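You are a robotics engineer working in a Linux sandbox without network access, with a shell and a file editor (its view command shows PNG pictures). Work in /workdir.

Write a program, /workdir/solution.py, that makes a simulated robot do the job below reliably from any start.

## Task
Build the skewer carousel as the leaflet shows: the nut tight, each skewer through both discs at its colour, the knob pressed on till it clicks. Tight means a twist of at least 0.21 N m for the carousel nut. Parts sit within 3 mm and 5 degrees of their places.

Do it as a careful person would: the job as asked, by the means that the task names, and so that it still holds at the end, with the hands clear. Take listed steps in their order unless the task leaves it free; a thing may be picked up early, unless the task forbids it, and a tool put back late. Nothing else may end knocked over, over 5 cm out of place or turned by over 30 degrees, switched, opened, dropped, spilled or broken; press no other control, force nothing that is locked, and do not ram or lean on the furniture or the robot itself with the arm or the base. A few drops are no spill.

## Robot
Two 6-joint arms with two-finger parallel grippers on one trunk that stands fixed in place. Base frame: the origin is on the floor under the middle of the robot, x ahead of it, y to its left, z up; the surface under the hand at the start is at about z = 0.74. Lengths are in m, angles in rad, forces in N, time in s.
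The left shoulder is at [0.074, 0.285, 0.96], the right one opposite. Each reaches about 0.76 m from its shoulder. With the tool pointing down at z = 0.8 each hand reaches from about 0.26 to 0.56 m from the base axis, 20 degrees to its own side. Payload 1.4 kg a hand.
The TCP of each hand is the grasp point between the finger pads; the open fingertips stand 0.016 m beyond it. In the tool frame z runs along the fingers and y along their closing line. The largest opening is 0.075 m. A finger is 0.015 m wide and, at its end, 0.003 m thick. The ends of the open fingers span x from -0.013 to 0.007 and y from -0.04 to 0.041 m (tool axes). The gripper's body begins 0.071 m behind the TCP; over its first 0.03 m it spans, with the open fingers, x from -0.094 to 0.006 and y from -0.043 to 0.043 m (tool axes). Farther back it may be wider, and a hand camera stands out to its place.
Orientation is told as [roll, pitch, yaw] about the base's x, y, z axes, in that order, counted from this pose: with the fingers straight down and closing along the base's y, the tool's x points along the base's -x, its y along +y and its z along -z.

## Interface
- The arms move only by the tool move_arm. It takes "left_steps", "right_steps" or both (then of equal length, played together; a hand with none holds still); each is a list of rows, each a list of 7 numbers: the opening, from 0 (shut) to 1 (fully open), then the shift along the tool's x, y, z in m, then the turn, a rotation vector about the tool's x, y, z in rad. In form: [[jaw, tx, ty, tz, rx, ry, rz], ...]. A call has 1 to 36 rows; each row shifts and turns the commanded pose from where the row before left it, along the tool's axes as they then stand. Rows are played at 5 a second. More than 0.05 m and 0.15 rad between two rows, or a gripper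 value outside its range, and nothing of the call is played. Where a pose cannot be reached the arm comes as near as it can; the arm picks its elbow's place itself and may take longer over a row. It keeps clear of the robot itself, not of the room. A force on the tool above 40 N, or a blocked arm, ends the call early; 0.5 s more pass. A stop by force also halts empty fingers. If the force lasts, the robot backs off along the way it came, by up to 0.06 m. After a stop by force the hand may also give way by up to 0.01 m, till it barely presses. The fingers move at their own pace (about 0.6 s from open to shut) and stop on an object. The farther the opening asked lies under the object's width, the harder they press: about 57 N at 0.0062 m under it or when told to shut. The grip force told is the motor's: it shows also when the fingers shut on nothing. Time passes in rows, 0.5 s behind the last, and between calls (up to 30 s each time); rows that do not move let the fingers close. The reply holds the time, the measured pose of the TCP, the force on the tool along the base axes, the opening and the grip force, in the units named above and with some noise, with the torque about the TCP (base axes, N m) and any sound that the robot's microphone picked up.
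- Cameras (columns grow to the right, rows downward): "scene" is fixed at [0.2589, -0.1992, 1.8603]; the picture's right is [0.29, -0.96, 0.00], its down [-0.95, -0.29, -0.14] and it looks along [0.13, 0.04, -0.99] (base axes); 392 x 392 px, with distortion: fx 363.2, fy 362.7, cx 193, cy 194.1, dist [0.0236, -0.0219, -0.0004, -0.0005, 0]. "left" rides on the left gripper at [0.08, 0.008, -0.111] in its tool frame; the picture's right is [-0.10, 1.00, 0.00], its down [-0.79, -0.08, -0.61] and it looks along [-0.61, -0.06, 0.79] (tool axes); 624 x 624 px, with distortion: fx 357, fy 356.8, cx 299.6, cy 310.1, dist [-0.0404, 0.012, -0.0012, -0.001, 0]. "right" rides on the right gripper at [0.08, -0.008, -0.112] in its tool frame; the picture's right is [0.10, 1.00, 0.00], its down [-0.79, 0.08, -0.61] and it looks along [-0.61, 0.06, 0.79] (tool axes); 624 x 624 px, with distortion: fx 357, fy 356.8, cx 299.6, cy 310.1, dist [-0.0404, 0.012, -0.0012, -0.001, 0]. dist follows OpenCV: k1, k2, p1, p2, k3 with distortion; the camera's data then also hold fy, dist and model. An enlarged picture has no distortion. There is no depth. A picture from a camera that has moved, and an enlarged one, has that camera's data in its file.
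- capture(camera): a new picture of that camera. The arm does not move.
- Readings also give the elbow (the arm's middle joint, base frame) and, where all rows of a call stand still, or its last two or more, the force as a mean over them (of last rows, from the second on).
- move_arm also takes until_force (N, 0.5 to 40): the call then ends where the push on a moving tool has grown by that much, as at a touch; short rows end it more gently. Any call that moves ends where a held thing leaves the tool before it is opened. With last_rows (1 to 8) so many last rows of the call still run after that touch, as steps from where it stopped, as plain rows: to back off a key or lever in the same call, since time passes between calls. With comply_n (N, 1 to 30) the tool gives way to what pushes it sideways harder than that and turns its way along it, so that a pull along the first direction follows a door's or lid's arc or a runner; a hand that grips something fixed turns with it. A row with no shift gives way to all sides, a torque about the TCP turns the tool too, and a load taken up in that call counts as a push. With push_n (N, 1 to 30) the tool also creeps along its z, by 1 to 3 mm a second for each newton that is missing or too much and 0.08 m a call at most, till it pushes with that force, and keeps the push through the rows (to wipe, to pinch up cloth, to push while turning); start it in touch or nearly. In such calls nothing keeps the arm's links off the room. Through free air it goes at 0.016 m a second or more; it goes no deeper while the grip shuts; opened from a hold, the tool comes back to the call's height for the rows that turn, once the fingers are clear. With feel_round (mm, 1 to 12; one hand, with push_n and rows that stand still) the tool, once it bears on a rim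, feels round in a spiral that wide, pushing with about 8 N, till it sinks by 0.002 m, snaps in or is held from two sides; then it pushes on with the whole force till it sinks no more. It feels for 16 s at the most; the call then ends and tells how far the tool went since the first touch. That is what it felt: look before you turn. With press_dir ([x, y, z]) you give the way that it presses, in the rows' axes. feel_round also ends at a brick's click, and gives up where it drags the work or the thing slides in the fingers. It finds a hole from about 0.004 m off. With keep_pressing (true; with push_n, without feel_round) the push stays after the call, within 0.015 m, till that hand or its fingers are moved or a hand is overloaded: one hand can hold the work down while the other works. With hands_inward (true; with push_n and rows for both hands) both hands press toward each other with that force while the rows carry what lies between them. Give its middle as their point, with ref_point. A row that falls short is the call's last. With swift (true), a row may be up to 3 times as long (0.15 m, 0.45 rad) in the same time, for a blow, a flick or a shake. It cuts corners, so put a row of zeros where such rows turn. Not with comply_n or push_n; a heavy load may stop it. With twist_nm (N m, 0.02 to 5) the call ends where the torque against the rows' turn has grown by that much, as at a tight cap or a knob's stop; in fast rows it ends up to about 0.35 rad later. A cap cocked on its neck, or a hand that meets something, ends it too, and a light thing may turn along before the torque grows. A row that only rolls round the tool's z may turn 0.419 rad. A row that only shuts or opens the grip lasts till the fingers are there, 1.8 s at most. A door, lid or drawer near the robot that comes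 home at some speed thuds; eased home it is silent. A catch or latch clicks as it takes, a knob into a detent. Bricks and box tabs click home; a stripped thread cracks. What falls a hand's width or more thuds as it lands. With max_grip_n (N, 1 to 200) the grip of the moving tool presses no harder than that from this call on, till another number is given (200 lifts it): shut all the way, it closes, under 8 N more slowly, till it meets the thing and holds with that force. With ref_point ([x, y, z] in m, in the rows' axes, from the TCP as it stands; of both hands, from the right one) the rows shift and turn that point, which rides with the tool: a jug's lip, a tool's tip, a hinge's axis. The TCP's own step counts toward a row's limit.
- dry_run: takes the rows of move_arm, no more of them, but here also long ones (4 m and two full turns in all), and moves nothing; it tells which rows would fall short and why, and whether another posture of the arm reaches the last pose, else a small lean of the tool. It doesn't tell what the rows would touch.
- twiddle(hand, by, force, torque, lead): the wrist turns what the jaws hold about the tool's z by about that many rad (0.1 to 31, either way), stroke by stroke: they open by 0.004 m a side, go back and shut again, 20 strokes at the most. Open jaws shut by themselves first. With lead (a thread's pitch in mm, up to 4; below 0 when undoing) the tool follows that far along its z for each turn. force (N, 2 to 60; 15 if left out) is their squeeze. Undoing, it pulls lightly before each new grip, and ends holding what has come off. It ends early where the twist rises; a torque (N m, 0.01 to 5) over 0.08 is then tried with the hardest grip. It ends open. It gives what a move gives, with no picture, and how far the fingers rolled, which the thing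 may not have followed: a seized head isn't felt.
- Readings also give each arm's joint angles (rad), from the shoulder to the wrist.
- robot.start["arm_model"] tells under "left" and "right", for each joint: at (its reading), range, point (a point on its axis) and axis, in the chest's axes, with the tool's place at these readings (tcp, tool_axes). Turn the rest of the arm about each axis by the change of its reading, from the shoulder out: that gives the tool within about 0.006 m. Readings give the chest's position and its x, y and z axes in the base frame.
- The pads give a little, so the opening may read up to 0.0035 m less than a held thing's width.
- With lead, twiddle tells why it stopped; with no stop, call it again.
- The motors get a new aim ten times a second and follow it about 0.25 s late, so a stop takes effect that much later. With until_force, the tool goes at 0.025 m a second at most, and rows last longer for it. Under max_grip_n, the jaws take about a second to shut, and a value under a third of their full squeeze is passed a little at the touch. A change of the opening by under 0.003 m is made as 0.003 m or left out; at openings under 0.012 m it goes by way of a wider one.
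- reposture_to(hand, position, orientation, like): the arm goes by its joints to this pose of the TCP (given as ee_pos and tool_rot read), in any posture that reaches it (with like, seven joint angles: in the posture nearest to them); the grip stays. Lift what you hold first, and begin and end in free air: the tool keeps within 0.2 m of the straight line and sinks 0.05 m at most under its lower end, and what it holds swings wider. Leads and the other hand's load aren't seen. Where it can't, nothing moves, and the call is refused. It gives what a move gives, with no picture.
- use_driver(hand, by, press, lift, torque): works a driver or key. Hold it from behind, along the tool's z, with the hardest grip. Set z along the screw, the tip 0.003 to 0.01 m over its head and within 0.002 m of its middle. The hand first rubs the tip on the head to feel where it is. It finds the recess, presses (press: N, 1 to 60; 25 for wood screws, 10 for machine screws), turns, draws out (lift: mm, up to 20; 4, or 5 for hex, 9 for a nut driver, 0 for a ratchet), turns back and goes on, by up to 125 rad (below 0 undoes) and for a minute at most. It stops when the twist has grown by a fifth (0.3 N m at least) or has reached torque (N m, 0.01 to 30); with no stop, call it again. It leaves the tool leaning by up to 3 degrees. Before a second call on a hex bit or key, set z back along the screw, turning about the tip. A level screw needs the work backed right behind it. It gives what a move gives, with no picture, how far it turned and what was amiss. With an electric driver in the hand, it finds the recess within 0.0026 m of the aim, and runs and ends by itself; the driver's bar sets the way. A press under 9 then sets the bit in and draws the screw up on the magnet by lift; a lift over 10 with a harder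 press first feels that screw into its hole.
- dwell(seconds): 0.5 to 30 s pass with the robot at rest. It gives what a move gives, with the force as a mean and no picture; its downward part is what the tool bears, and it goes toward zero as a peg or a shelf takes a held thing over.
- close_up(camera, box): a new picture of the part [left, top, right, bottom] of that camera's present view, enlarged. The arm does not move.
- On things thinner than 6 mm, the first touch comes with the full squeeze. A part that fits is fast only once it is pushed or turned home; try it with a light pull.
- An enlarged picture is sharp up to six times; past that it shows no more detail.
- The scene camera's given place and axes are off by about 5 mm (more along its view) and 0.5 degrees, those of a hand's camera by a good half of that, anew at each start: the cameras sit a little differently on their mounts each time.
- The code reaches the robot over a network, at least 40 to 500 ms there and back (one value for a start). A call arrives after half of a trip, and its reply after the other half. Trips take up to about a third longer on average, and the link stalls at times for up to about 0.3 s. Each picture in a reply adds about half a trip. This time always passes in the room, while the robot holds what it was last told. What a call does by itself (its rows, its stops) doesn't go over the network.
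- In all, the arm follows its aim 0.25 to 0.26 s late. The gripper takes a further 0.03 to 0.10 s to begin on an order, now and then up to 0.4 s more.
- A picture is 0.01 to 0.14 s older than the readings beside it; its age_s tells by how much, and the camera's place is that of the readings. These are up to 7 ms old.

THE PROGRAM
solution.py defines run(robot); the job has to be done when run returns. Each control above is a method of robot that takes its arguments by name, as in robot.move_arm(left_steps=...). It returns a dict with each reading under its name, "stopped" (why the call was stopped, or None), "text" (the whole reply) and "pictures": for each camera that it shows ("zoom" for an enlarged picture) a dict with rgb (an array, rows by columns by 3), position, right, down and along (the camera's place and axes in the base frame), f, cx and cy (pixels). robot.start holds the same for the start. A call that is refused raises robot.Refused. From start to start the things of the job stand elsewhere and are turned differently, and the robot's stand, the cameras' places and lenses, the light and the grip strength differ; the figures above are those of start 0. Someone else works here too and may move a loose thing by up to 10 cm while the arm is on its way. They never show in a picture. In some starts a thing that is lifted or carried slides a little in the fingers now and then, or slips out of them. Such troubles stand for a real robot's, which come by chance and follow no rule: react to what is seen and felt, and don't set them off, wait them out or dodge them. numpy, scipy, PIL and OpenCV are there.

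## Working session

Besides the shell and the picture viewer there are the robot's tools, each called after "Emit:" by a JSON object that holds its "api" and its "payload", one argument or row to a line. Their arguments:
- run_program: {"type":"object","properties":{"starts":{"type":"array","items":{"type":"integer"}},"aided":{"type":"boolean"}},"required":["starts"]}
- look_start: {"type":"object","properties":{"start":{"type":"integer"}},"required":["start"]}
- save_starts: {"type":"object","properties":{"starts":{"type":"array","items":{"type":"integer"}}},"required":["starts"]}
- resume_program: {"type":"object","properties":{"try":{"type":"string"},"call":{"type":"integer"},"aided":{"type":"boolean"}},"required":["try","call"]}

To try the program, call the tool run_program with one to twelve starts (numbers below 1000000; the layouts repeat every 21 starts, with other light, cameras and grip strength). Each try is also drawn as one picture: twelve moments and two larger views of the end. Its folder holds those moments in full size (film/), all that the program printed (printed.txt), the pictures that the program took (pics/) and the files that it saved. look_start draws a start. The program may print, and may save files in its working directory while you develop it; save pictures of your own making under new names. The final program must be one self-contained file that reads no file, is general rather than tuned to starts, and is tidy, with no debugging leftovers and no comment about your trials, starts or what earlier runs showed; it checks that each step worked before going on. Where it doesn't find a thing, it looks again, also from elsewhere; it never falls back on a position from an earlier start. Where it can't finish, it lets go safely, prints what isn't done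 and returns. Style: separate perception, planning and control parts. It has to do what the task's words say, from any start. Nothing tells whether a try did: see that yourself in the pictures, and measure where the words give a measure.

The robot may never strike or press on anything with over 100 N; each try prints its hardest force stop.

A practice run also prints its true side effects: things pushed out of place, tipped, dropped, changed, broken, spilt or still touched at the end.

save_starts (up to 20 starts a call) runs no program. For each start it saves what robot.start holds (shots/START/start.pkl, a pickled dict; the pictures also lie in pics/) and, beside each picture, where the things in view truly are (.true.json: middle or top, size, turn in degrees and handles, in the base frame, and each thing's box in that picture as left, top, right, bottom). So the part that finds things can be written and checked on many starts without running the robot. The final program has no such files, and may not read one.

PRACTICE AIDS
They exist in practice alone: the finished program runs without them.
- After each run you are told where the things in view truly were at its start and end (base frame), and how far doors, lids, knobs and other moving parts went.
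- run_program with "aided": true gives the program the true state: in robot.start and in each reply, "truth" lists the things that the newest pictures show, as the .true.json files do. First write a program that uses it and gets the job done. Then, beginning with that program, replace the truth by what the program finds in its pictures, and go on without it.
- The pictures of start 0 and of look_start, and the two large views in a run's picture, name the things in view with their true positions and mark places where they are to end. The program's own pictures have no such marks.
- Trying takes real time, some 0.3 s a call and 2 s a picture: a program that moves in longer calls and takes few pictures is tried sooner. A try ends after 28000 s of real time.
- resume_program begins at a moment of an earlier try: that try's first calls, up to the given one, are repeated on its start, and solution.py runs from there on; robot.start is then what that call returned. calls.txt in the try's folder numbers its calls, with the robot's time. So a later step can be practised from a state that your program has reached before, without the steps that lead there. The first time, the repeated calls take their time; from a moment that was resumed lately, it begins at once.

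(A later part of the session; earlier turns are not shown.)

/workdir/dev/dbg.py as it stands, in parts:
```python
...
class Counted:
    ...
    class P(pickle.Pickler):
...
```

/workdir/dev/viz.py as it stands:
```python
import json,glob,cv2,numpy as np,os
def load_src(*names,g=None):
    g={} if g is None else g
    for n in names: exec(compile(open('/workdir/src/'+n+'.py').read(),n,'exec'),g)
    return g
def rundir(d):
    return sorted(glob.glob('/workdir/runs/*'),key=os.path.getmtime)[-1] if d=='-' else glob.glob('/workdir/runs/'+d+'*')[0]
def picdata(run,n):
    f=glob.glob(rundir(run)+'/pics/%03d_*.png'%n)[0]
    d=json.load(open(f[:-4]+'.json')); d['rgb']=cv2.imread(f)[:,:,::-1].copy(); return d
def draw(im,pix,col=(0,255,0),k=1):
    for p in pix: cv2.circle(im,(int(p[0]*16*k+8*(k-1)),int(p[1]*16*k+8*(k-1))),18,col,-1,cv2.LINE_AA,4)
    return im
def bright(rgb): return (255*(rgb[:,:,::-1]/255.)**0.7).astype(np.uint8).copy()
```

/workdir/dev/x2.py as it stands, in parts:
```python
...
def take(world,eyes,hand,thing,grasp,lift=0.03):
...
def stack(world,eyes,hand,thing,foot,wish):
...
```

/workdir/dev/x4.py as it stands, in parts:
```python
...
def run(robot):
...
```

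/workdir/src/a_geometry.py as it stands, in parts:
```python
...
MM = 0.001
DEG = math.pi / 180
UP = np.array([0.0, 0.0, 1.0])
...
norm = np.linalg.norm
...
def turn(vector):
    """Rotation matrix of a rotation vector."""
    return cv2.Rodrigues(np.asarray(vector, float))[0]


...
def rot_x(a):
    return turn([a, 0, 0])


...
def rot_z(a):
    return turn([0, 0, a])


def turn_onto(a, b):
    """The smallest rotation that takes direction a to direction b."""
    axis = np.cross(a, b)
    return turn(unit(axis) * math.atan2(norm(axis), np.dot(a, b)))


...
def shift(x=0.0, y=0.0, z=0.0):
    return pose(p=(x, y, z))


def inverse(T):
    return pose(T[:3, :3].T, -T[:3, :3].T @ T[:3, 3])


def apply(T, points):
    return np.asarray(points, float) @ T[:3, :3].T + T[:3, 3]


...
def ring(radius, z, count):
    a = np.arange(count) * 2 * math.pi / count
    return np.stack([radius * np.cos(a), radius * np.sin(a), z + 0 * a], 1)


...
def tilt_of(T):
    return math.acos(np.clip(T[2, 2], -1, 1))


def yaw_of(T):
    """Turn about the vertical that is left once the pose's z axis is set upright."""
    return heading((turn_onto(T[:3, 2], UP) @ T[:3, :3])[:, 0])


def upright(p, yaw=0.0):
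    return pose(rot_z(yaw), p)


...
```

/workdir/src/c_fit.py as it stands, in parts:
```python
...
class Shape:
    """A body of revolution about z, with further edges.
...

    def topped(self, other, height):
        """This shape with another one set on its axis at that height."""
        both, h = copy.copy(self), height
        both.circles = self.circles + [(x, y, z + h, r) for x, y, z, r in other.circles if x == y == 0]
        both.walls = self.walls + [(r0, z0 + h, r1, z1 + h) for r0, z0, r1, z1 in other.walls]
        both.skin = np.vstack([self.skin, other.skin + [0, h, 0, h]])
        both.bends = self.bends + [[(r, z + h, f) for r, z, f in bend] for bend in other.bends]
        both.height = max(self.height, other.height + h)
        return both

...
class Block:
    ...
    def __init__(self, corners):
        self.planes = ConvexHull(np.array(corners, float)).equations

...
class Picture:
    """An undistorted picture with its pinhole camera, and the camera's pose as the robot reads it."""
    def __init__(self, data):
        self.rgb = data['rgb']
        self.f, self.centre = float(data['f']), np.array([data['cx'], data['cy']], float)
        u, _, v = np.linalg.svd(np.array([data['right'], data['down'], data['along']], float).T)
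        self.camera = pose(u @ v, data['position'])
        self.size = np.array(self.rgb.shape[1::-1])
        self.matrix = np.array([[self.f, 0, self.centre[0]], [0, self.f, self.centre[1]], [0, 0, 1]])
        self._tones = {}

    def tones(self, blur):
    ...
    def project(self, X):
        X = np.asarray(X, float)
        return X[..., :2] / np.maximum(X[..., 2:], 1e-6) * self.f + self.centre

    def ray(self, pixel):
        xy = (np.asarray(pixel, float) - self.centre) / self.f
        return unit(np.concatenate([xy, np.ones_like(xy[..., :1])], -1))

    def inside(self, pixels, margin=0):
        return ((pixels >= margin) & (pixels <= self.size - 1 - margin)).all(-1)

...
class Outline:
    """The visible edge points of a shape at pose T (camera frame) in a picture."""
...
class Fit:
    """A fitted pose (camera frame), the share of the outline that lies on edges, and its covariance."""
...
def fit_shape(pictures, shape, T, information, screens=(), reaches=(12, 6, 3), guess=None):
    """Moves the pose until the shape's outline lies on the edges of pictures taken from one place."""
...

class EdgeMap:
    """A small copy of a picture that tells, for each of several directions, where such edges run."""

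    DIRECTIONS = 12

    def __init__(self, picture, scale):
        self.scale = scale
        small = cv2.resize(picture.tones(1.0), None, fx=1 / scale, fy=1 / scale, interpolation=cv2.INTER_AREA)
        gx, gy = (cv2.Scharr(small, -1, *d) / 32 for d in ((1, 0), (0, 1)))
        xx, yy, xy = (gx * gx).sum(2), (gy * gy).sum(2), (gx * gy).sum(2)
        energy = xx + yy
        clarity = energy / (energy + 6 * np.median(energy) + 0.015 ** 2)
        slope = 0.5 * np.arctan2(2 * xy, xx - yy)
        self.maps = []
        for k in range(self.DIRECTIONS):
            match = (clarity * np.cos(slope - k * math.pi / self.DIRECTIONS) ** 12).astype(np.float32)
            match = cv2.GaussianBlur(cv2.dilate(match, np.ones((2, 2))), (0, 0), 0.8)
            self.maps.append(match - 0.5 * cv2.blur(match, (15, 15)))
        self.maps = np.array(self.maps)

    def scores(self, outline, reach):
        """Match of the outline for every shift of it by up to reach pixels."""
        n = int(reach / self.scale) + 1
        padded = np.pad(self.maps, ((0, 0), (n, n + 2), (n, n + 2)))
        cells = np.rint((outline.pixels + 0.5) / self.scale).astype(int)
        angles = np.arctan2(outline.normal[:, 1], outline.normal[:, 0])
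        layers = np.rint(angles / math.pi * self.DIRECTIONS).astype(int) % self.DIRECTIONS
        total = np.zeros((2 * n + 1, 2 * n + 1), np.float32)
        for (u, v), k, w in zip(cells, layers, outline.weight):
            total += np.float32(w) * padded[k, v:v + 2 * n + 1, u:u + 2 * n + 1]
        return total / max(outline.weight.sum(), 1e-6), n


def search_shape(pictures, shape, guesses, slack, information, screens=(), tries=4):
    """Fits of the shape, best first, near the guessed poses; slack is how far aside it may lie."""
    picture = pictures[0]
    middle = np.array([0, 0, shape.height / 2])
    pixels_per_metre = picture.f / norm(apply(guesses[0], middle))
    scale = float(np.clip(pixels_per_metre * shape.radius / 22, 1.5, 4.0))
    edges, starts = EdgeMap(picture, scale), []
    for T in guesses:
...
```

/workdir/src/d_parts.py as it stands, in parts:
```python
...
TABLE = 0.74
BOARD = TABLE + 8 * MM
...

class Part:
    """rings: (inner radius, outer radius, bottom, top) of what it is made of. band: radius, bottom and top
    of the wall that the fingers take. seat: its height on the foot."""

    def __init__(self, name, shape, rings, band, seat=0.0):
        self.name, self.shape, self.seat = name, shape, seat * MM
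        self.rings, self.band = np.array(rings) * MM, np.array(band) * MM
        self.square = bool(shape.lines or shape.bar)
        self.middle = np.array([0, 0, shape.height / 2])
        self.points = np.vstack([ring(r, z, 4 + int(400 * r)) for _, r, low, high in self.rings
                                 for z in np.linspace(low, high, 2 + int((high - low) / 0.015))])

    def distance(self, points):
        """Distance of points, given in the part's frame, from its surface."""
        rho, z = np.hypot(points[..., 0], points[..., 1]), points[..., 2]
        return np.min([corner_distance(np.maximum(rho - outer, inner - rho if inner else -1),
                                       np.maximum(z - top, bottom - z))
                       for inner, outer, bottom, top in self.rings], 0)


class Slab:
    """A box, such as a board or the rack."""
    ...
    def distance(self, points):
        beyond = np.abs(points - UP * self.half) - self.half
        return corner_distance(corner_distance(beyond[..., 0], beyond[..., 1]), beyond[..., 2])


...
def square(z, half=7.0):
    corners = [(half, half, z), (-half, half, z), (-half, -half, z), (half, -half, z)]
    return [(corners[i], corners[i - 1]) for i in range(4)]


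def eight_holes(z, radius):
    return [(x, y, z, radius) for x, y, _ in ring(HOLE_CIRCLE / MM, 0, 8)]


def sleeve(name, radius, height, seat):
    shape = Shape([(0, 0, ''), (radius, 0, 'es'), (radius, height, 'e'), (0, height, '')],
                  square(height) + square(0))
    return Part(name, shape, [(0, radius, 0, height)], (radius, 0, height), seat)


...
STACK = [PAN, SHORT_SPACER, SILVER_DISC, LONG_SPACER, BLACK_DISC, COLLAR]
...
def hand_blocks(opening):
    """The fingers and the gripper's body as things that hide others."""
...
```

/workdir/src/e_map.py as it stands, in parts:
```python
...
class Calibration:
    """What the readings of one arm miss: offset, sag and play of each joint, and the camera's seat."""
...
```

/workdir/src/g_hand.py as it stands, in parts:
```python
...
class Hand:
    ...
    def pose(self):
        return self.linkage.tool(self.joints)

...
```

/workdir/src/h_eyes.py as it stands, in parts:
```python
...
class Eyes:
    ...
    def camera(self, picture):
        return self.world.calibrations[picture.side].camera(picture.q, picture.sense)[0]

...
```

```bash
cd /workdir; mkdir -p old && cp -r src old/src_v1 && cp -r dev old/dev_v1; git -C /workdir init -q 2>/dev/null; 
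python3 - <<'E'
import re
p='/workdir/src/c_fit.py'; s=open(p).read()
old=s[s.index("class EdgeMap:"):]
new='''class EdgeMap:
    """A small copy of a picture that tells, for each of several directions, where such edges run."""

    DIRECTIONS = 12

    def __init__(self, picture, scale, reach):
        self.scale, self.reach = scale, int(reach / scale) + 1
        small, clear = self.shrink(picture.tones(1.0)), self.shrink(picture.clear) > 0.99
        gx, gy = (cv2.Scharr(small, -1, *d) / 32 for d in ((1, 0), (0, 1)))
        xx, yy, xy = (gx * gx).sum(2), (gy * gy).sum(2), (gx * gy).sum(2)
        energy = xx + yy
        clarity = clear * energy / (energy + 6 * np.median(energy[clear]) + 0.015 ** 2)
        slope = 0.5 * np.arctan2(2 * xy, xx - yy)
        self.layers = []
        for k in range(self.DIRECTIONS):
            match = (clarity * np.cos(slope - k * math.pi / self.DIRECTIONS) ** 12).astype(np.float32)
            match = cv2.GaussianBlur(cv2.dilate(match, np.ones((2, 2))), (0, 0), 0.8)
            self.layers.append(self.pad(match - 0.5 * cv2.blur(match, (15, 15))))

    def shrink(self, image):
        return cv2.resize(np.float32(image), None, fx=1 / self.scale, fy=1 / self.scale, interpolation=cv2.INTER_AREA)

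    def pad(self, layer):
        return np.pad(layer, (self.reach, self.reach + 2))

    def means(self, layers, pixels, weights):
        """Mean of what the layers hold at the pixels, for every shift of them within reach."""
        n = 2 * self.reach + 1
        total = np.zeros((n, n), np.float32)
        for layer, (u, v), w in zip(layers, (pixels / self.scale + 0.5).astype(int), weights):
            total += np.float32(w) * layer[v:v + n, u:u + n]
        return total / max(np.sum(weights), 1e-6)

    def scores(self, outline):
        angles = np.arctan2(outline.normal[:, 1], outline.normal[:, 0])
        directions = np.rint(angles / math.pi * self.DIRECTIONS).astype(int) % self.DIRECTIONS
        return self.means([self.layers[k] for k in directions], outline.pixels, outline.weight)

    def peaks(self, scores, count):
        """The best scores, each with its shift in the picture."""
        for _ in range(count):
            v, u = np.unravel_index(scores.argmax(), scores.shape)
            yield float(scores[v, u]), (np.array([u, v]) - self.reach) * self.scale
            scores[max(0, v - 4):v + 5, max(0, u - 4):u + 5] = -1


def search_shape(pictures, shape, guesses, slack, information, screens=(), tries=4):
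    """Fits of the shape, best first, near the guessed poses; slack is how far aside it may lie."""
    picture = pictures[0]
    middle = np.array([0, 0, shape.height / 2])
    pixels_per_metre = picture.f / norm(apply(guesses[0], middle))
    scale = float(np.clip(pixels_per_metre * shape.radius / 22, 1.5, 4.0))
    edges, starts = EdgeMap(picture, scale, slack * pixels_per_metre), []
    for T in guesses:
        outline = Outline(picture, shape, T, screens, pitch=3.5 * scale)
        if len(outline.points) >= 10:
            at = picture.project(apply(T, middle))
            starts += [(score, pose(turn_onto(picture.ray(at), picture.ray(at + step))) @ T)
                       for score, step in edges.peaks(edges.scores(outline), 2)]
    starts.sort(key=lambda s: -s[0])
    reaches = (4 * scale, 2.5 * scale, 1.5 * scale + 1, 3)
    fits = [fit_shape(pictures, shape, T, information, screens, reaches) for _, T in starts[:tries]]
    return sorted(fits, key=lambda f: -f.score) or [Fit(guesses[0], 0.0)]
'''
s=s.replace(old,new)
s=s.replace("""        self._tones = {}
""","""        self.clear = np.ones(self.rgb.shape[:2], np.uint8)
        self._tones = {}
""")
s=s.replace('''        self.planes = ConvexHull(np.array(corners, float)).equations''','''        self.corners = np.array(corners, float)
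        self.planes = ConvexHull(self.corners).equations''')
s=s.replace('''    def topped(self, other, height):
        """This shape with another one set on its axis at that height."""
        both, h = copy.copy(self), height
        both.circles = self.circles + [(x, y, z + h, r) for x, y, z, r in other.circles if x == y == 0]''','''    def topped(self, other, height, spots=False):
        """This shape with another one set on its axis at that height."""
        both, h = copy.copy(self), height
        both.circles = self.circles + [(x, y, z + h, r) for x, y, z, r in other.circles if spots or x == y == 0]''')
open(p,'w').write(s)

p='/workdir/src/d_parts.py'; s=open(p).read()
a=s.index("class Part:"); b=s.index("    def distance(self, points):")
s=s[:a]+'''class Part:
    """rings: (inner radius, outer radius, bottom, top) of what it is made of. band: radius, bottom and top
    of the wall that the fingers take. seat: its height on the foot. detail: bottom and top of a slender
    stretch that is worth a picture of its own. turns: the poses in which it looks and fits the same."""

    def __init__(self, name, material, shape, rings, band, seat=0.0, detail=(), reversible=False):
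        self.name, self.material, self.shape, self.seat = name, material, shape, seat * MM
        self.rings, self.band = np.array(rings) * MM, np.array(band) * MM
        self.square, self.flat = bool(shape.lines or shape.bar), shape.radius > 0.05
        self.middle = np.array([0, 0, shape.height / 2])
        self.points = np.vstack([ring(r, z, 4 + int(400 * r)) for _, r, low, high in self.rings
                                 for z in np.linspace(low, high, 2 + int((high - low) / 0.015))])
        self.bulk = max(self.rings, key=lambda row: row[1])[1:]
        self.detail = np.array([p for z in detail for p in ring(12 * MM, z * MM, 4)])
        flips = [np.eye(4)] + [pose(rot_x(math.pi), 2 * self.middle)] * reversible
        self.turns = np.array([pose(rot_z(a * DEG)) @ flip for flip in flips
                               for a in range(0, 360, 90 if self.square else 15)])

'''+s[b:]
a=s.index("def sleeve("); b=s.index("STACK = ")
s=s[:a]+'''def sleeve(name, material, radius, height, seat):
    shape = Shape([(0, 0, ''), (radius, 0, 'es'), (radius, height, 'e'), (0, height, '')],
                  square(height) + square(0))
    return Part(name, material, shape, [(0, radius, 0, height)], (radius, 0, height), seat, reversible=True)


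def disc(name, material, spots, seat):
    shape = Shape([(0, 0, ''), (70, 0, 'e'), (70, 4, 'e'), (16, 4, 'es'), (16, 20, 'e'), (0, 20, '')],
                  square(20), spots)
    return Part(name, material, shape, [(0, 70, 0, 4), (0, 16, 0, 20)], (16, 4, 20), seat)


def skewer(colour):
    shape = Shape([(0, 0, ''), (0.9, 0, 'es'), (2, 5.7, 's'), (2, 99.6, ''), (6.6, 99.6, 'e'), (7.5, 100.5, 'cs'),
                   (7.5, 120.2, 'c'), (5.7, 122, 'e'), (0, 122, '')])
    return Part(colour + ' skewer', colour, shape, [(0, 2, 0, 100), (0, 7.5, 100, 122)], (7.5, 100, 122), 32.4,
                detail=(-8, 16))


FOOT = Part('foot', 'black',
            Shape([(0, 0, ''), (94, 0, 'e'), (94, 8, 'e'), (90, 12, 'c'), (6.4, 12, ''), (6.4, 153.2, ''),
                   (3.8, 160, 's'), (3.8, 188.3, ''), (2.9, 189.8, 'e'), (0, 189.8, '')],
                  bar=[(6.75, 12), (6.75, 153.2), (4.1, 159.9)]),
            [(0, 94, 0, 12), (0, 8.5, 0, 158), (0, 4, 0, 190)], (6.75, 8, 153), detail=(135, 192))
PAN = Part('drip pan', 'steel',
           Shape([(0, 0, ''), (71, 0, 'es'), (79.5, 14, ''), (83, 14, 'e'), (83, 16, 'e'), (77.8, 16, 'e'),
                  (69, 3, 'e'), (16, 3, 'es'), (16, 20, 'e'), (0, 20, '')], square(20)),
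           [(0, 72, 0, 3), (70, 83, 0, 16), (0, 16, 0, 20)], (16, 3, 20), 12)
SHORT_SPACER = sleeve('short spacer', 'black', 15, 16, 32)
SILVER_DISC = disc('silver disc', 'steel', eight_holes(4, 4.25), 48)
LONG_SPACER = sleeve('long spacer', 'steel', 14, 60, 68)
BLACK_DISC = disc('black disc', 'black', eight_holes(4.4, 3.0) + eight_holes(4.4, 11.6), 128)
COLLAR = sleeve('brass collar', 'brass', 18, 14, 148)
NUT = Part('nut', 'brass',
           Shape([(0, 0, ''), (9, 0, 'es'), (9, 3, ''), (14, 4.6, 'c'), (14.8, 5.3, 'cs'), (14.8, 14, 'c'),
                  (14, 15, 'e'), (0, 15, '')], spots=[(0, 0, 15, 4.27), (0, 0, 0, 4.27)]),
           [(0, 9, 0, 4), (0, 15, 4, 15)], (15, 2, 15), 162)
KNOB = Part('knob', 'black',
            Shape([(0, 0, ''), (9, 0, 'es'), (9, 8, 'es'), (14, 10.3, 'cs'), (15, 11.6, 'cs'), (15, 21.2, 'cs'),
                   (13.6, 23.2, 'cs'), (11, 24, 'c'), (0, 24, '')], spots=[(0, 0, 0, 4.1)]),
            [(0, 9, 0, 10), (0, 15, 10, 24)], (15, 9, 23), 177)
RED_SKEWER, GREEN_SKEWER = skewer('red'), skewer('green')
'''+s[b:]
open(p,'w').write(s)
E
git mv src/f_plan.py src/h_plan.py 2>/dev/null || mv src/f_plan.py src/h_plan.py; mv src/g_hand.py src/i_hand.py; mv src/h_eyes.py src/g_eyes.py
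cat > src/f_search.py <<'E'


# ======================================================================================
# Perception: where on the table a part may be
# ======================================================================================

WORK_AREA = np.array([(0.16, -0.58), (0.76, 0.68)])
GRAIN = 1.25 * MM
SKEWER_IN_RACK = BOARD + 0.5 * MM


def ramp(value, low, high):
    return np.clip((value - low) / (high - low), 0, 1)


def materials(picture):
    """For each material, how much each pixel looks like it."""
    tones, clear = picture.tones(1.0), picture.clear > 0
    red, yellow, light = tones[..., 0] - tones[..., 1], tones[..., 1] - tones[..., 2], tones[..., 1]
    low, high = np.percentile((red + yellow)[clear], (10, 40))
    plain = clear & (red + yellow >= low) & (red + yellow <= high)
    red, yellow = red - np.median(red[plain]), yellow - np.median(yellow[plain])
    rest, found = np.float32(clear), {}
    for name, share in (('red', ramp(red - 0.3 * yellow, 0.3, 0.5)),
                        ('green', ramp(0.3 * yellow - red, 0.25, 0.4) * ramp(red, -0.05, -0.15)),
                        ('brass', ramp(yellow - 1.2 * red, 0.15, 0.3)),
                        ('wood', ramp(red + yellow, 0.25, 0.45)),
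                        ('black', ramp(light - np.percentile(light[clear], 75), -0.35, -0.6)),
                        ('steel', 1.0)):
        found[name] = rest * share
        rest = rest - found[name]
    return found


def resting(part, R, xy, level):
    """The pose of a part that is turned by R and touches the level, with its bulk over a point."""
    centre = R @ (UP * part.bulk[1:].mean())
    return pose(R, [*(xy - centre[:2]), level - (part.points @ R[2]).min()])


def attitudes(tilts, spacing):
    """Turns that tilt an upright thing by these angles, in directions about spacing apart (degrees)."""
    counts = [max(1, round(360 * math.sin(tilt * DEG) / spacing)) for tilt in tilts]
    return [turn(axis) for tilt, count in zip(tilts, counts) for axis in ring(tilt * DEG, 0, count)]


class Overview(Picture):
    """What a picture shows of the work area, laid level: x runs up and y to the left."""

    CELL = 0.08

    def __init__(self, picture, camera):
        eye = camera[:3, 3]
        (near, right), (far, left) = WORK_AREA
        size = round((left - right) / GRAIN), round((far - near) / GRAIN)
        super().__init__(dict(rgb=np.zeros(size[::-1] + (3,), np.uint8), f=(eye[2] - BOARD) / GRAIN,
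                              cx=(left - eye[1]) / GRAIN, cy=(far - eye[0]) / GRAIN,
                              position=eye, right=(0, -1, 0), down=(-1, 0, 0), along=(0, 0, -1)))
        rays = self.ray(np.stack(np.meshgrid(*map(np.arange, size)), -1))
        source = np.float32(picture.project(rays @ self.camera[:3, :3].T @ camera[:3, :3])).clip(-9, 9999)
        self.rgb = cv2.remap(picture.rgb, source, None, cv2.INTER_LINEAR, borderMode=cv2.BORDER_REPLICATE)
        self.clear = cv2.remap(picture.clear, source, None, cv2.INTER_NEAREST) * (rays[..., 2] > 0.42)
        self.materials = {name: cv2.remap(np.float32(share), source, None, cv2.INTER_LINEAR) * self.clear
                          for name, share in materials(picture).items()}
        self.edges = EdgeMap(self, 1.0, 0.55 * self.CELL / GRAIN)

    def hints(self, part):
        """Poses at which edges and colour suit the part, each with a score."""
        colour = self.edges.pad(self.materials[part.material])
        lying = attitudes([90], 30) if part.shape.height > 3 * part.shape.radius else []
        radius, bottom, top = part.bulk
        flesh = np.vstack([ring(0.7 * radius, bottom + share * (top - bottom), 8) for share in (0.25, 0.75)])
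        back, found = inverse(self.camera), []
        for xy in itertools.product(*(np.arange(low + self.CELL / 2, high, self.CELL) for low, high in WORK_AREA.T)):
            for R in [np.eye(3)] + lying:
                T = resting(part, R, xy, BOARD - 2 * MM)
                pixels = self.project(apply(back @ T, flesh))
                pixels = pixels[self.inside(pixels, 1)]
                inner = self.edges.means(itertools.repeat(colour), pixels, np.ones(len(pixels)))
                if inner.max() > 0.5:
                    scores = self.edges.scores(Outline(self, part.shape, back @ T, pitch=3.5))
                    if part.material != 'steel':
                        outer = pixels.mean(0) + (pixels - pixels.mean(0)) * 2.4
                        outer = outer[self.inside(outer, 1)]
                        scores += 0.4 * (inner - self.edges.means(itertools.repeat(colour), outer, np.ones(len(outer))))
                    depth = apply(back @ T, flesh)[:, 2].mean()
                    found += [(score, shift(*-step[::-1] * depth / self.f) @ T)
                              for score, step in self.edges.peaks(scores * ramp(inner, 0.3, 0.7), 3)]
        return found


def likely_places(part, overviews):
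    """Separate poses at which the part may be, the likeliest first."""
    centre, places = UP * part.bulk[1:].mean(), []
    for score, T in sorted((hint for view in overviews for hint in view.hints(part)), key=lambda hint: -hint[0]):
        if score > 0.2 and all(norm(apply(T, centre) - apply(other, centre)) > 1.5 * part.shape.radius + 8 * MM for _, other in places):
            places.append((score, T))
    return places


def find_boards(overviews):
    """The wooden boards, each as a slab and its pose."""
    wood, table = (sum(view.materials[name] for view in overviews) for name in ('wood', 'steel'))
    mask = cv2.morphologyEx(np.uint8(wood > table + 0.1), cv2.MORPH_OPEN, np.ones((7, 7)))
    found = []
    for contour in cv2.findContours(mask, cv2.RETR_EXTERNAL, cv2.CHAIN_APPROX_SIMPLE)[0]:
        (u, v), (width, length), angle = cv2.minAreaRect(contour)
        if min(width, length) * GRAIN > 0.15:
            found.append((Slab(length * GRAIN, width * GRAIN, BOARD - TABLE),
                          upright([*(WORK_AREA[1] - np.array([v, u]) * GRAIN), TABLE], -angle * DEG)))
    return found
E
cat > dev/t_search.py <<'E'
import sys,pickle,time; sys.path.insert(0,'/workdir/dev')
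from viz import *
load_src('a_geometry','b_arm','c_fit','d_parts','e_map','f_search',g=globals())
np.set_printoptions(precision=0,suppress=True,linewidth=200)
ims=[]
for s in sys.argv[1:]:
    G,TR=pickle.load(open(glob.glob('/workdir/runs/*_start%s/glances.pkl'%s)[-1],'rb'))
    st=pickle.load(open('/workdir/shots/%s/start.pkl'%s,'rb')); O=[]; t0=time.time()
    for g in G:
        p=Picture.__new__(Picture); p.__dict__.update(g); p.clear=np.ones((624,624),np.uint8)
        lens=Calibration(st,p.side).lens
        for b in hand_blocks(p.opening):
            px=p.project(apply(inverse(lens),b.corners)).clip(-3000,3000); cv2.fillConvexPoly(p.clear,cv2.convexHull(np.int32(px)),0)
        p.clear[[0,-1]]=p.clear[:,[0,-1]]=0
        p.clear=cv2.erode(p.clear,np.ones((21,21)))
        O.append(Overview(p,p.guess))
    print('start',s,'overviews %.1fs'%(time.time()-t0))
    for part in [FOOT]+STACK+[NUT,KNOB,RED_SKEWER,GREEN_SKEWER]:
        t0=time.time(); P=likely_places(part,O); w=part.name.split()
        T=[t for t in TR if w[0] in t['name'] and w[-1] in t['name']]
        out=[]
        for sc,X in P[:6 if 'skewer' in part.name else 4]:
            m=apply(X,part.middle); d=min([norm((m-t['centre'])[:2]) for t in T] or [9])*1000
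            out.append('%.2f %s%s'%(sc,'ok%d'%d if d<30 else m[:2]*1000,' L' if tilt_of(X)>1 else ''))
        print('  %-13s %.1fs'%(part.name,time.time()-t0),' | '.join(out))
    for b,T in find_boards(O): print('  board',b.half*2000,T[:2,3]*1000,round(yaw_of(T)/DEG))
    col=dict(red=(0,0,255),green=(0,200,0),brass=(0,255,255),wood=(30,100,160),black=(255,60,0),steel=(200,200,200))
    ims.append(np.hstack([sum(O[i].materials[k][...,None]*np.array(c) for k,c in col.items()).astype(np.uint8) for i in (0,1,5,7)]))
im=np.vstack(ims); cv2.imwrite('/workdir/pics/m.png',cv2.resize(im,None,fx=.45,fy=.45,interpolation=cv2.INTER_AREA))
E
python3 dev/t_search.py 2 11 18 25 36
```

```text
start 2 overviews 4.0s
  foot          0.4s 0.82 ok21 | 0.45 [429. -95.] | 0.37 [388. 276.] | 0.32 [797.  42.]
  drip pan      1.1s 0.50 ok14 | 0.25 [550. 319.] | 0.25 [765.   2.] | 0.23 [739. 251.]
  short spacer  0.4s 1.01 ok13 | 0.84 [ 668. -156.] | 0.80 [ 655. -186.] | 0.79 [746.  63.]
  silver disc   1.0s 0.49 ok27 | 0.38 [413. -91.] | 0.20 [731. 326.]
  long spacer   7.3s 0.58 [716. 499.] L | 0.48 [ 732. -428.] L | 0.46 [666.  35.] | 0.46 [639.  54.]
  black disc    0.6s 0.53 [548. 141.] | 0.50 ok4 | 0.48 [550. 339.] | 0.40 [726. 340.]
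  brass collar  0.1s 0.83 ok18 | 0.77 [616. -51.] | 0.71 [601. -86.] | 0.37 [ 749. -439.]
  nut           0.1s 0.96 ok25 | 0.95 ok23 | 0.80 [348. 520.] | 0.60 [ 743. -435.]
  knob          0.4s 1.05 [380. 457.] | 0.97 [ 662. -157.] | 0.91 [ 638. -177.] | 0.62 [672. 514.]
  red skewer    2.3s 0.79 ok10 | 0.79 ok13 | 0.79 ok15 | 0.77 [287. 338.] | 0.74 ok7 | 0.73 ok18
  green skewer  2.3s 0.92 [ 785. -265.] L | 0.87 [ 744. -490.] L | 0.81 [ 727. -254.] L | 0.77 ok11 | 0.77 [301. 310.] | 0.77 ok16
  board [277. 351.   8.] [467. 374.] -89
  board [297. 343.   8.] [ 478. -158.] -87
start 11 overviews 3.2s
  foot          0.3s 0.79 ok18 | 0.41 [766. -69.] | 0.37 [728. 135.] | 0.34 [311. 262.]
  drip pan      0.9s 0.56 ok19 | 0.28 [506. 267.] | 0.27 [717.  91.] | 0.26 [ 742. -136.]
  short spacer  0.3s 0.98 [446. 437.] | 0.95 ok15 | 0.93 [744. 166.] | 0.84 [ 570. -238.]
  silver disc   0.8s 0.53 ok15 | 0.39 [ 319. -245.] | 0.28 [716. 186.] | 0.24 [719.   1.]
  long spacer   7.0s 0.50 [737. 100.] L | 0.47 [720.  53.] L | 0.44 [ 585. -500.] L | 0.44 [718.   9.] L
  black disc    0.5s 0.50 [471. -46.] | 0.49 [730. -94.] | 0.44 [715. 190.] | 0.44 [324. 280.]
  brass collar  0.2s 0.91 ok13 | 0.76 [756.  90.] | 0.68 [732.  19.] | 0.65 [ 588. -167.]
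  nut           0.1s 0.96 [ 618. -181.] | 0.93 ok18 | 0.83 [273. 414.] | 0.67 [751.  21.]
  knob          0.4s 1.05 [411. 390.] | 0.96 [ 563. -237.] | 0.92 [ 599. -260.] | 0.77 [442. 427.]
  red skewer    2.2s 0.95 ok8 | 0.90 [301. 185.] | 0.87 [788. -92.] L | 0.82 [276. 330.] | 0.82 [769.  52.] L | 0.80 ok16
  green skewer  2.1s 0.91 [270. 193.] | 0.85 [250. 314.] | 0.82 [307. 322.] | 0.75 ok8 | 0.69 [ 591. -342.] L | 0.68 [ 769. -399.] L
  board [334. 284.   8.] [405. 303.] -2
  board [341. 286.   8.] [ 437. -270.] -2
start 18 overviews 3.9s
  foot          0.4s 0.86 ok10 | 0.40 [ 390. -167.] | 0.39 [793.  -8.] | 0.37 [162.  46.]
  drip pan      1.2s 0.55 ok13 | 0.25 [770. -12.] | 0.25 [567. 376.]
  short spacer  0.3s 0.91 [765.  67.] | 0.89 ok28 | 0.85 [ 611. -195.] | 0.81 [729.  40.]
  silver disc   1.0s 0.37 [ 406. -144.] | 0.28 [566. 375.] | 0.21 [788.  99.]
  long spacer   7.6s 0.54 [ 754. -513.] L | 0.50 [211. -16.] L | 0.49 [ 764. -398.] L | 0.49 [ 759. -460.] L
  black disc    0.5s 0.54 [544. 125.] | 0.49 [323. 360.] | 0.42 [209. -25.] | 0.40 [794.  51.]
  brass collar  0.1s 0.87 ok22 | 0.80 [ 680. -166.] | 0.78 [ 635. -129.] | 0.37 [ 716. -521.]
  nut           0.2s 1.01 ok24 | 0.90 [ 680. -167.] | 0.75 [305. 523.] | 0.58 ok12
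  knob          0.4s 1.04 [400. 465.] | 0.95 [ 592. -215.] | 0.87 [ 657. -237.] | 0.52 [ 521. -351.]
  red skewer    2.3s 0.82 ok13 | 0.80 ok13 | 0.78 [ 567. -569.] L | 0.78 [259. 353.] | 0.78 [296. 310.] | 0.76 [ 461. -555.] L
  green skewer  2.1s 0.92 [ 790. -320.] L | 0.88 [ 769. -273.] L | 0.79 [268. 323.] | 0.78 [ 741. -218.] L | 0.78 ok14 | 0.77 [ 759. -547.] L
  board [335. 295.   8.] [450. 395.] -2
  board [279. 356.   8.] [ 491. -211.] -85
start 25 overviews 3.5s
  foot          0.3s 0.85 ok9 | 0.56 [ 388. -255.] | 0.42 [365. 219.] | 0.41 [ 765. -150.]
  drip pan      1.1s 0.57 ok10 | 0.26 [572. 218.] | 0.26 [ 743. -179.] | 0.24 [772.  59.]
  short spacer  0.4s 1.00 ok25 | 0.83 [ 545. -299.] | 0.80 [745.  30.] | 0.78 [ 594. -334.]
  silver disc   1.0s 0.59 ok24 | 0.35 [ 393. -245.] | 0.22 [ 756. -162.] | 0.20 [769.  81.]
  long spacer   7.3s 0.56 ok15 L | 0.54 [ 733. -483.] L | 0.53 [ 718. -534.] L | 0.52 [ 753. -513.] L
  black disc    0.5s 0.72 ok7 | 0.55 [478.  15.] | 0.47 [ 778. -132.] | 0.45 [ 411. -219.]
  brass collar  0.1s 0.88 ok11 | 0.75 [ 602. -170.] | 0.73 [ 643. -193.] | 0.43 [ 733. -118.]
  nut           0.1s 0.98 ok10 | 0.91 [ 641. -193.] | 0.80 [333. 382.] | 0.35 [ 723. -144.]
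  knob          0.4s 1.05 [486. 347.] | 0.95 [ 540. -300.] | 0.94 [ 587. -322.] | 0.57 [582. 416.]
  red skewer    2.2s 0.88 [308. 168.] | 0.84 ok4 | 0.82 ok3 | 0.75 ok2 | 0.72 ok5 | 0.70 ok24 L
  green skewer  2.2s 0.90 [ 766. -391.] L | 0.87 [288. 193.] | 0.83 ok4 | 0.79 [ 791. -385.] L | 0.77 ok4 | 0.76 ok6
  board [324. 284.   8.] [470. 278.] -2
  board [275. 344.   8.] [ 470. -290.] -84
start 36 overviews 3.8s
  foot          0.3s 0.84 ok4 | 0.52 [ 412. -177.] | 0.40 [729. -69.] | 0.39 [772. 114.]
  drip pan      1.2s 0.49 ok21 | 0.33 [583. 267.] | 0.28 [756. 142.] | 0.28 [724. -88.]
  short spacer  0.4s 1.02 ok13 | 0.91 [418. 390.] | 0.89 [740. -85.] | 0.83 [ 605. -194.]
  silver disc   1.0s 0.39 ok16 | 0.30 [ 386. -202.] | 0.23 [741. 228.] | 0.23 [ 715. -104.]
  long spacer   7.8s 0.53 [ 744. -513.] L | 0.49 [ 737. -452.] L | 0.48 [217. 627.] L | 0.47 [ 727. -487.] L
  black disc    0.5s 0.53 [753. 239.] | 0.52 [381.   5.] | 0.50 ok15 | 0.45 [749. -34.]
  brass collar  0.2s 1.02 ok13 | 0.73 [ 535. -120.] | 0.67 [ 588. -121.] | 0.43 [ 748. -508.]
  nut           0.2s 1.04 ok28 | 0.93 ok25 | 0.88 [303. 456.] | 0.62 [ 742. -502.]
  knob          0.4s 1.07 [456. 419.] | 0.84 [414. 377.] | 0.84 [ 598. -195.] | 0.67 [ 661. -192.]
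  red skewer    2.5s 0.86 [794. -25.] L | 0.81 [777. -41.] L | 0.81 [ 566. -541.] L | 0.79 ok14 | 0.77 [ 563. -558.] L | 0.76 [ 506. -544.] L
  green skewer  2.8s 0.93 [ 770. -557.] L | 0.79 [306. 327.] | 0.78 ok16 | 0.77 [ 721. -557.] L | 0.77 [ 593. -252.] L | 0.77 [ 672. -555.] L
  board [281. 334.   8.] [ 458. -227.] -90
  board [284. 324.   8.] [468. 316.] -88
```

View /workdir/pics/m.png

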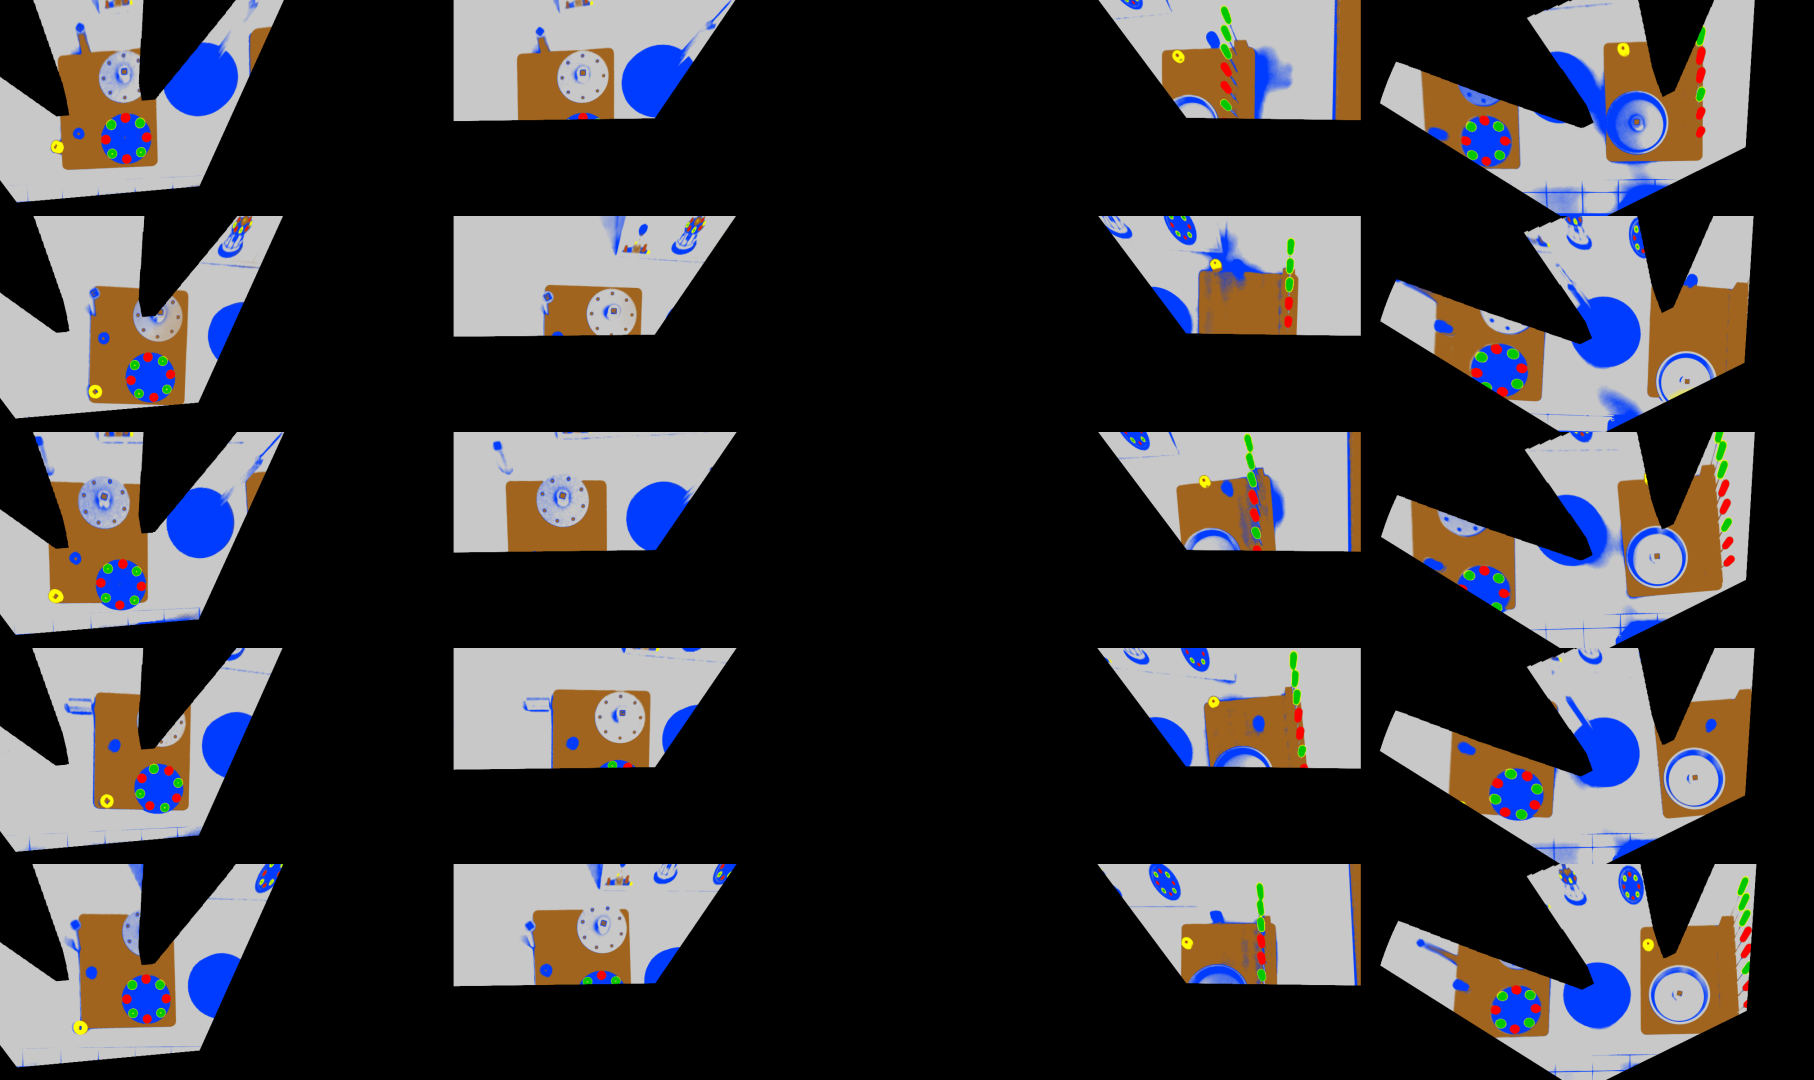

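```bash
cd /workdir; python3 - <<'E'
p='/workdir/src/c_fit.py'; s=open(p).read()
s=s.replace('''    def topped(self''','''    def plain(self):
        """This shape without the edges that depend on how it is turned about its axis."""
        bare = copy.copy(self)
        bare.circles, bare.lines, bare.bar = [c for c in self.circles if c[0] == c[1] == 0], [], []
        return bare

    def topped(self''')
open(p,'w').write(s)
E
cat > src/f_search.py <<'E'


# ======================================================================================
# Perception: where on the table a part may be
# ======================================================================================

WORK_AREA = np.array([(0.18, -0.56), (0.74, 0.64)])
GRAIN = 1.25 * MM


def ramp(value, low, high):
    return np.clip((value - low) / (high - low), 0, 1)


def materials(tones, sample):
    """For each material, how much these tones look like it; sample holds the tones of a whole view."""
    warmth = sample[:, 0] - sample[:, 2]
    low, high = np.percentile(warmth, (10, 40))
    cast = tones - np.median((sample - sample[:, 1:2])[(warmth >= low) & (warmth <= high)], 0)
    red, yellow = cast[..., 0] - cast[..., 1], cast[..., 1] - cast[..., 2]
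    rest, found = 1.0, {}
    for name, share in (('red', ramp(red - 0.3 * yellow, 0.3, 0.5)),
                        ('green', ramp(0.3 * yellow - red, 0.25, 0.4) * ramp(red, -0.05, -0.15)),
                        ('brass', ramp(yellow - 1.2 * red, 0.15, 0.3)),
                        ('wood', ramp(red + yellow, 0.25, 0.45)),
                        ('black', ramp(tones[..., 1] - np.percentile(sample[:, 1], 75), -0.35, -0.6)),
                        ('pale', 1.0)):
        found[name] = rest * share
        rest = rest - found[name]
    found['steel'] = found['pale'] + 0.7 * found['black'] + 0.4 * found['wood']
    return found


def resting(part, R, xy, level):
    """The pose of a part that is turned by R and touches the level, with its core over a point."""
    return pose(R, [*(xy - (R @ part.core)[:2]), level - (part.points @ R[2]).min()])


def attitudes(tilts, spacing):
    """Turns that tilt an upright thing by these angles, in directions about spacing apart (degrees)."""
    counts = [max(1, round(360 * math.sin(tilt * DEG) / spacing)) for tilt in tilts]
    return [turn(axis) for tilt, count in zip(tilts, counts) for axis in ring(tilt * DEG, 0, count)]


class Overview(Picture):
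    """What a picture shows of the work area, laid level: x runs up and y to the left."""

    CORNERS = WORK_AREA + [[-0.08], [0.12]]
    CELL = 0.08

    def __init__(self, picture, camera):
        eye = camera[:3, 3]
        (near, right), (far, left) = self.CORNERS
        size = round((left - right) / GRAIN), round((far - near) / GRAIN)
        super().__init__(dict(rgb=np.zeros(size[::-1] + (3,), np.uint8), f=(eye[2] - BOARD) / GRAIN,
                              cx=(left - eye[1]) / GRAIN, cy=(far - eye[0]) / GRAIN,
                              position=eye, right=(0, -1, 0), down=(-1, 0, 0), along=(0, 0, -1)))
        rays = self.ray(np.stack(np.meshgrid(*map(np.arange, size)), -1))
        source = np.float32(picture.project(rays @ self.camera[:3, :3].T @ camera[:3, :3])).clip(-9, 9999)
        self.rgb = cv2.remap(picture.rgb, source, None, cv2.INTER_LINEAR, borderMode=cv2.BORDER_REPLICATE)
        self.clear = cv2.remap(picture.clear, source, None, cv2.INTER_NEAREST) * (rays[..., 2] > 0.5)
        tones = picture.tones(1.0)
        self.materials = {name: cv2.remap(np.float32(share), source, None, cv2.INTER_LINEAR) * self.clear
                          for name, share in materials(tones, tones[picture.clear > 0]).items()}
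        self.edges = EdgeMap(self, 1.0, 0.55 * self.CELL / GRAIN)

    def hints(self, part, R, cell):
        """Poses, all turned by R, at which edges and colour suit the part; each with a score."""
        colour, shape = itertools.repeat(self.edges.pad(self.materials[part.material])), part.shape.plain()
        back, margin, found = inverse(self.camera), int(0.55 * (self.CELL - cell) / GRAIN), []
        window = np.pad(np.ones((2 * (self.edges.reach - margin) + 1,) * 2), margin)
        for xy in itertools.product(*(np.arange(low + cell / 2, high, cell) for low, high in WORK_AREA.T)):
            T = resting(part, R, xy, BOARD - 2 * MM)
            flesh = apply(back @ T, part.flesh)
            inner = self.project(flesh)
            outer = inner + 1.4 * (inner - inner.mean(0))
            if not self.inside(inner, 1).all():
                continue
            share = self.edges.means(colour, inner) * window
            if share.max() > 0.5:
                scores = self.edges.scores(Outline(self, shape, back @ T, pitch=3.5))
                if part.material != 'steel':
                    scores += 0.4 * (share - self.edges.means(colour, outer[self.inside(outer, 1)]))
                found += [(score, shift(*-step[::-1] * flesh[:, 2].mean() / self.f) @ T)
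                          for score, step in self.edges.peaks(scores * ramp(share, 0.3, 0.7), 3) if score > 0.2]
        return found


def likely_places(part, overviews):
    """Poses at which the part may be, first those that several views agree on."""
    slender = part.shape.height > 3 * part.shape.radius
    choices = [(np.eye(3), 0.03 if slender else Overview.CELL)]
    if slender:
        choices += [(R, Overview.CELL) for R in attitudes([90], 15 if part is LONG_SPACER else 60)[:12]]
    hints = [(score, k, T) for k, view in enumerate(overviews) for R, cell in choices
             for score, T in view.hints(part, R, cell)]
    if not hints:
        return []
    scores, views, poses = map(np.array, zip(*hints))
    cores = poses[:, :3, :3] @ part.core + poses[:, :3, 3]
    near = norm(cores[:, None] - cores, axis=2) < 10 * MM + 0.3 * part.shape.radius
    support = sum((near * scores * (views == k)).max(1) ** 2 for k in set(views))
    merit, places = scores + 0.3 * np.sqrt(support), []
    for k in np.argsort(-merit):
        if not near[k, places].any():
            places.append(k)
    return [(merit[k], poses[k]) for k in places]


def find_boards(overviews):
    """The wooden boards, each as a slab and its pose."""
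    wood, table = (sum(view.materials[name] for view in overviews) for name in ('wood', 'pale'))
    mask = cv2.morphologyEx(np.uint8(wood > table + 0.1), cv2.MORPH_OPEN, np.ones((7, 7)))
    found = []
    for contour in cv2.findContours(mask, cv2.RETR_EXTERNAL, cv2.CHAIN_APPROX_SIMPLE)[0]:
        (u, v), (width, length), angle = cv2.minAreaRect(contour)
        if min(width, length) * GRAIN > 0.15:
            found.append((Slab(length * GRAIN, width * GRAIN, BOARD - TABLE),
                          upright([*(Overview.CORNERS[1] - np.array([v, u]) * GRAIN), TABLE], -angle * DEG)))
    return found
E
python3 - <<'E'
p='/workdir/src/d_parts.py'; s=open(p).read()
s=s.replace('''        self.bulk = max(self.rings, key=lambda row: row[1])[1:]
''','''        _, radius, bottom, top = max(self.rings, key=lambda row: row[1])
        self.core = UP * (bottom + top) / 2
        self.flesh = np.vstack([ring(0.7 * radius, bottom + share * (top - bottom), 8) for share in (0.25, 0.75)])
''')
open(p,'w').write(s)
p='/workdir/src/c_fit.py'; s=open(p).read()
s=s.replace('''    def means(self, layers, pixels, weights):
        """Mean of what the layers hold at the pixels, for every shift of them within reach."""
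        n = 2 * self.reach + 1
''','''    def means(self, layers, pixels, weights=None):
        """Mean of what the layers hold at the pixels, for every shift of them within reach."""
        n, weights = 2 * self.reach + 1, np.ones(len(pixels)) if weights is None else weights
''')
open(p,'w').write(s)
E
python3 dev/t_search.py 2 11 18 25 36 | grep -v -e skewer -e board -e foot -e pan
```

```text
start 2 overviews 5.7s
  short spacer  0.3s 1.38 ok14 | 1.37 [ 645. -173.] | 1.29 [ 668. -156.] | 1.15 [ 654. -185.]
  silver disc   0.7s 0.77 ok27 | 0.76 [414. -91.] | 0.60 [ 405. -127.] | 0.47 [495. 320.]
  long spacer   7.5s 0.66 [631.  22.] | 0.65 [654.   0.] L | 0.61 [198.  39.] L | 0.61 [230.  35.] L
  black disc    0.3s 0.92 [509. 143.] | 0.89 [550. 339.] | 0.86 [471. 103.] | 0.85 [505. 111.]
  brass collar  0.1s 1.10 ok18 | 1.08 [599. -78.] | 1.06 [616. -51.] | 0.95 [588. -65.]
  nut           0.1s 1.46 ok26 | 1.31 ok22 | 1.14 [574. -84.] | 1.04 [348. 520.]
  knob          0.3s 1.40 [381. 456.] | 1.30 [ 636. -177.] | 1.27 [ 663. -157.] | 1.17 [ 643. -157.]
start 11 overviews 5.0s
  short spacer  0.3s 1.45 ok15 | 1.39 [ 578. -231.] | 1.07 [ 603. -268.] | 1.03 [ 608. -242.]
  silver disc   0.7s 0.77 [ 319. -245.] | 0.76 ok16 | 0.50 [505. 271.] | 0.48 [ 296. -219.]
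  long spacer   7.7s 0.67 [696.  25.] L | 0.66 [672.  52.] | 0.64 [688.  38.] L | 0.64 [722.  33.] L
  black disc    0.2s 0.90 [419. -25.] | 0.86 [446.   5.] | 0.81 [472. -14.] | 0.76 [331. 278.]
  brass collar  0.1s 1.33 ok13 | 0.78 [ 592. -167.] | 0.74 [ 618. -179.] | 0.71 [ 606. -190.]
  nut           0.1s 1.29 [ 619. -180.] | 1.26 ok18 | 1.16 ok24 | 1.11 [272. 414.]
  knob          0.3s 1.45 [411. 390.] | 1.36 [ 565. -237.] | 1.28 [418. 376.] | 1.18 [ 598. -261.]
start 18 overviews 5.3s
  short spacer  0.3s 1.35 ok28 | 1.25 [ 611. -196.] | 1.24 [ 597. -214.] | 1.08 [ 664. -247.]
  silver disc   0.7s 0.75 ok20 | 0.74 [ 408. -144.] | 0.62 [ 392. -174.] | 0.45 [ 440. -177.]
  long spacer   7.8s 0.70 [657. 529.] | 0.69 [212. -16.] L | 0.60 [638.   0.] L | 0.60 [247. 297.] L
  black disc    0.3s 0.89 [504. 129.] | 0.86 [481.  76.] | 0.81 [512.  83.] | 0.78 [536. 130.]
  brass collar  0.1s 1.22 ok20 | 1.11 [ 679. -165.] | 1.02 [ 632. -130.] | 0.89 [ 615. -152.]
  nut           0.1s 1.29 ok24 | 1.29 [ 679. -166.] | 1.23 ok10 | 1.05 [ 667. -154.]
  knob          0.3s 1.35 [400. 465.] | 1.23 [ 592. -216.] | 1.22 [ 658. -238.] | 1.18 [ 606. -196.]
start 25 overviews 5.2s
  short spacer  0.3s 1.50 ok25 | 1.50 ok15 | 1.45 [ 545. -295.] | 1.16 [476. 380.]
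  silver disc   0.7s 0.91 [365. 218.] | 0.84 ok24 | 0.79 [ 395. -252.] | 0.50 [354. 248.]
  long spacer   7.8s 0.82 ok15 L | 0.67 [590. -80.] | 0.62 [585.  75.] L | 0.61 ok24 L
  black disc    0.3s 1.52 ok6 | 1.01 ok29 | 0.97 [476.  15.] | 0.91 [451. -22.]
  brass collar  0.1s 1.29 ok12 | 0.96 [ 600. -170.] | 0.96 [ 643. -194.]
  nut           0.1s 1.36 ok11 | 1.18 [ 642. -194.] | 1.02 [333. 381.]
  knob          0.3s 1.54 [477. 360.] | 1.45 [ 539. -291.] | 1.42 [485. 348.] | 1.25 [ 588. -324.]
start 36 overviews 5.2s
  short spacer  0.2s 1.48 ok12 | 1.25 [418. 390.] | 1.05 [ 606. -184.] | 0.88 [ 666. -195.]
  silver disc   0.6s 0.87 ok15 | 0.68 [ 394. -182.] | 0.63 [ 434. -202.] | 0.44 [535. 236.]
  long spacer   7.7s 0.71 ok14 | 0.59 [496. -13.] | 0.59 ok28 L | 0.58 [ 604. -133.] L
  black disc    0.3s 0.89 [430.  64.] | 0.89 [409.   3.] | 0.83 ok21 | 0.79 [424.  95.]
  brass collar  0.1s 1.32 ok14 | 1.04 [ 529. -121.] | 1.02 [ 584. -118.] | 0.95 [538. -98.]
  nut           0.1s 1.43 ok27 | 1.42 ok26 | 1.31 ok24 | 1.16 [301. 455.]
  knob          0.3s 1.52 [455. 418.] | 1.12 [ 597. -194.] | 1.11 [414. 378.] | 0.92 [ 657. -189.]
```

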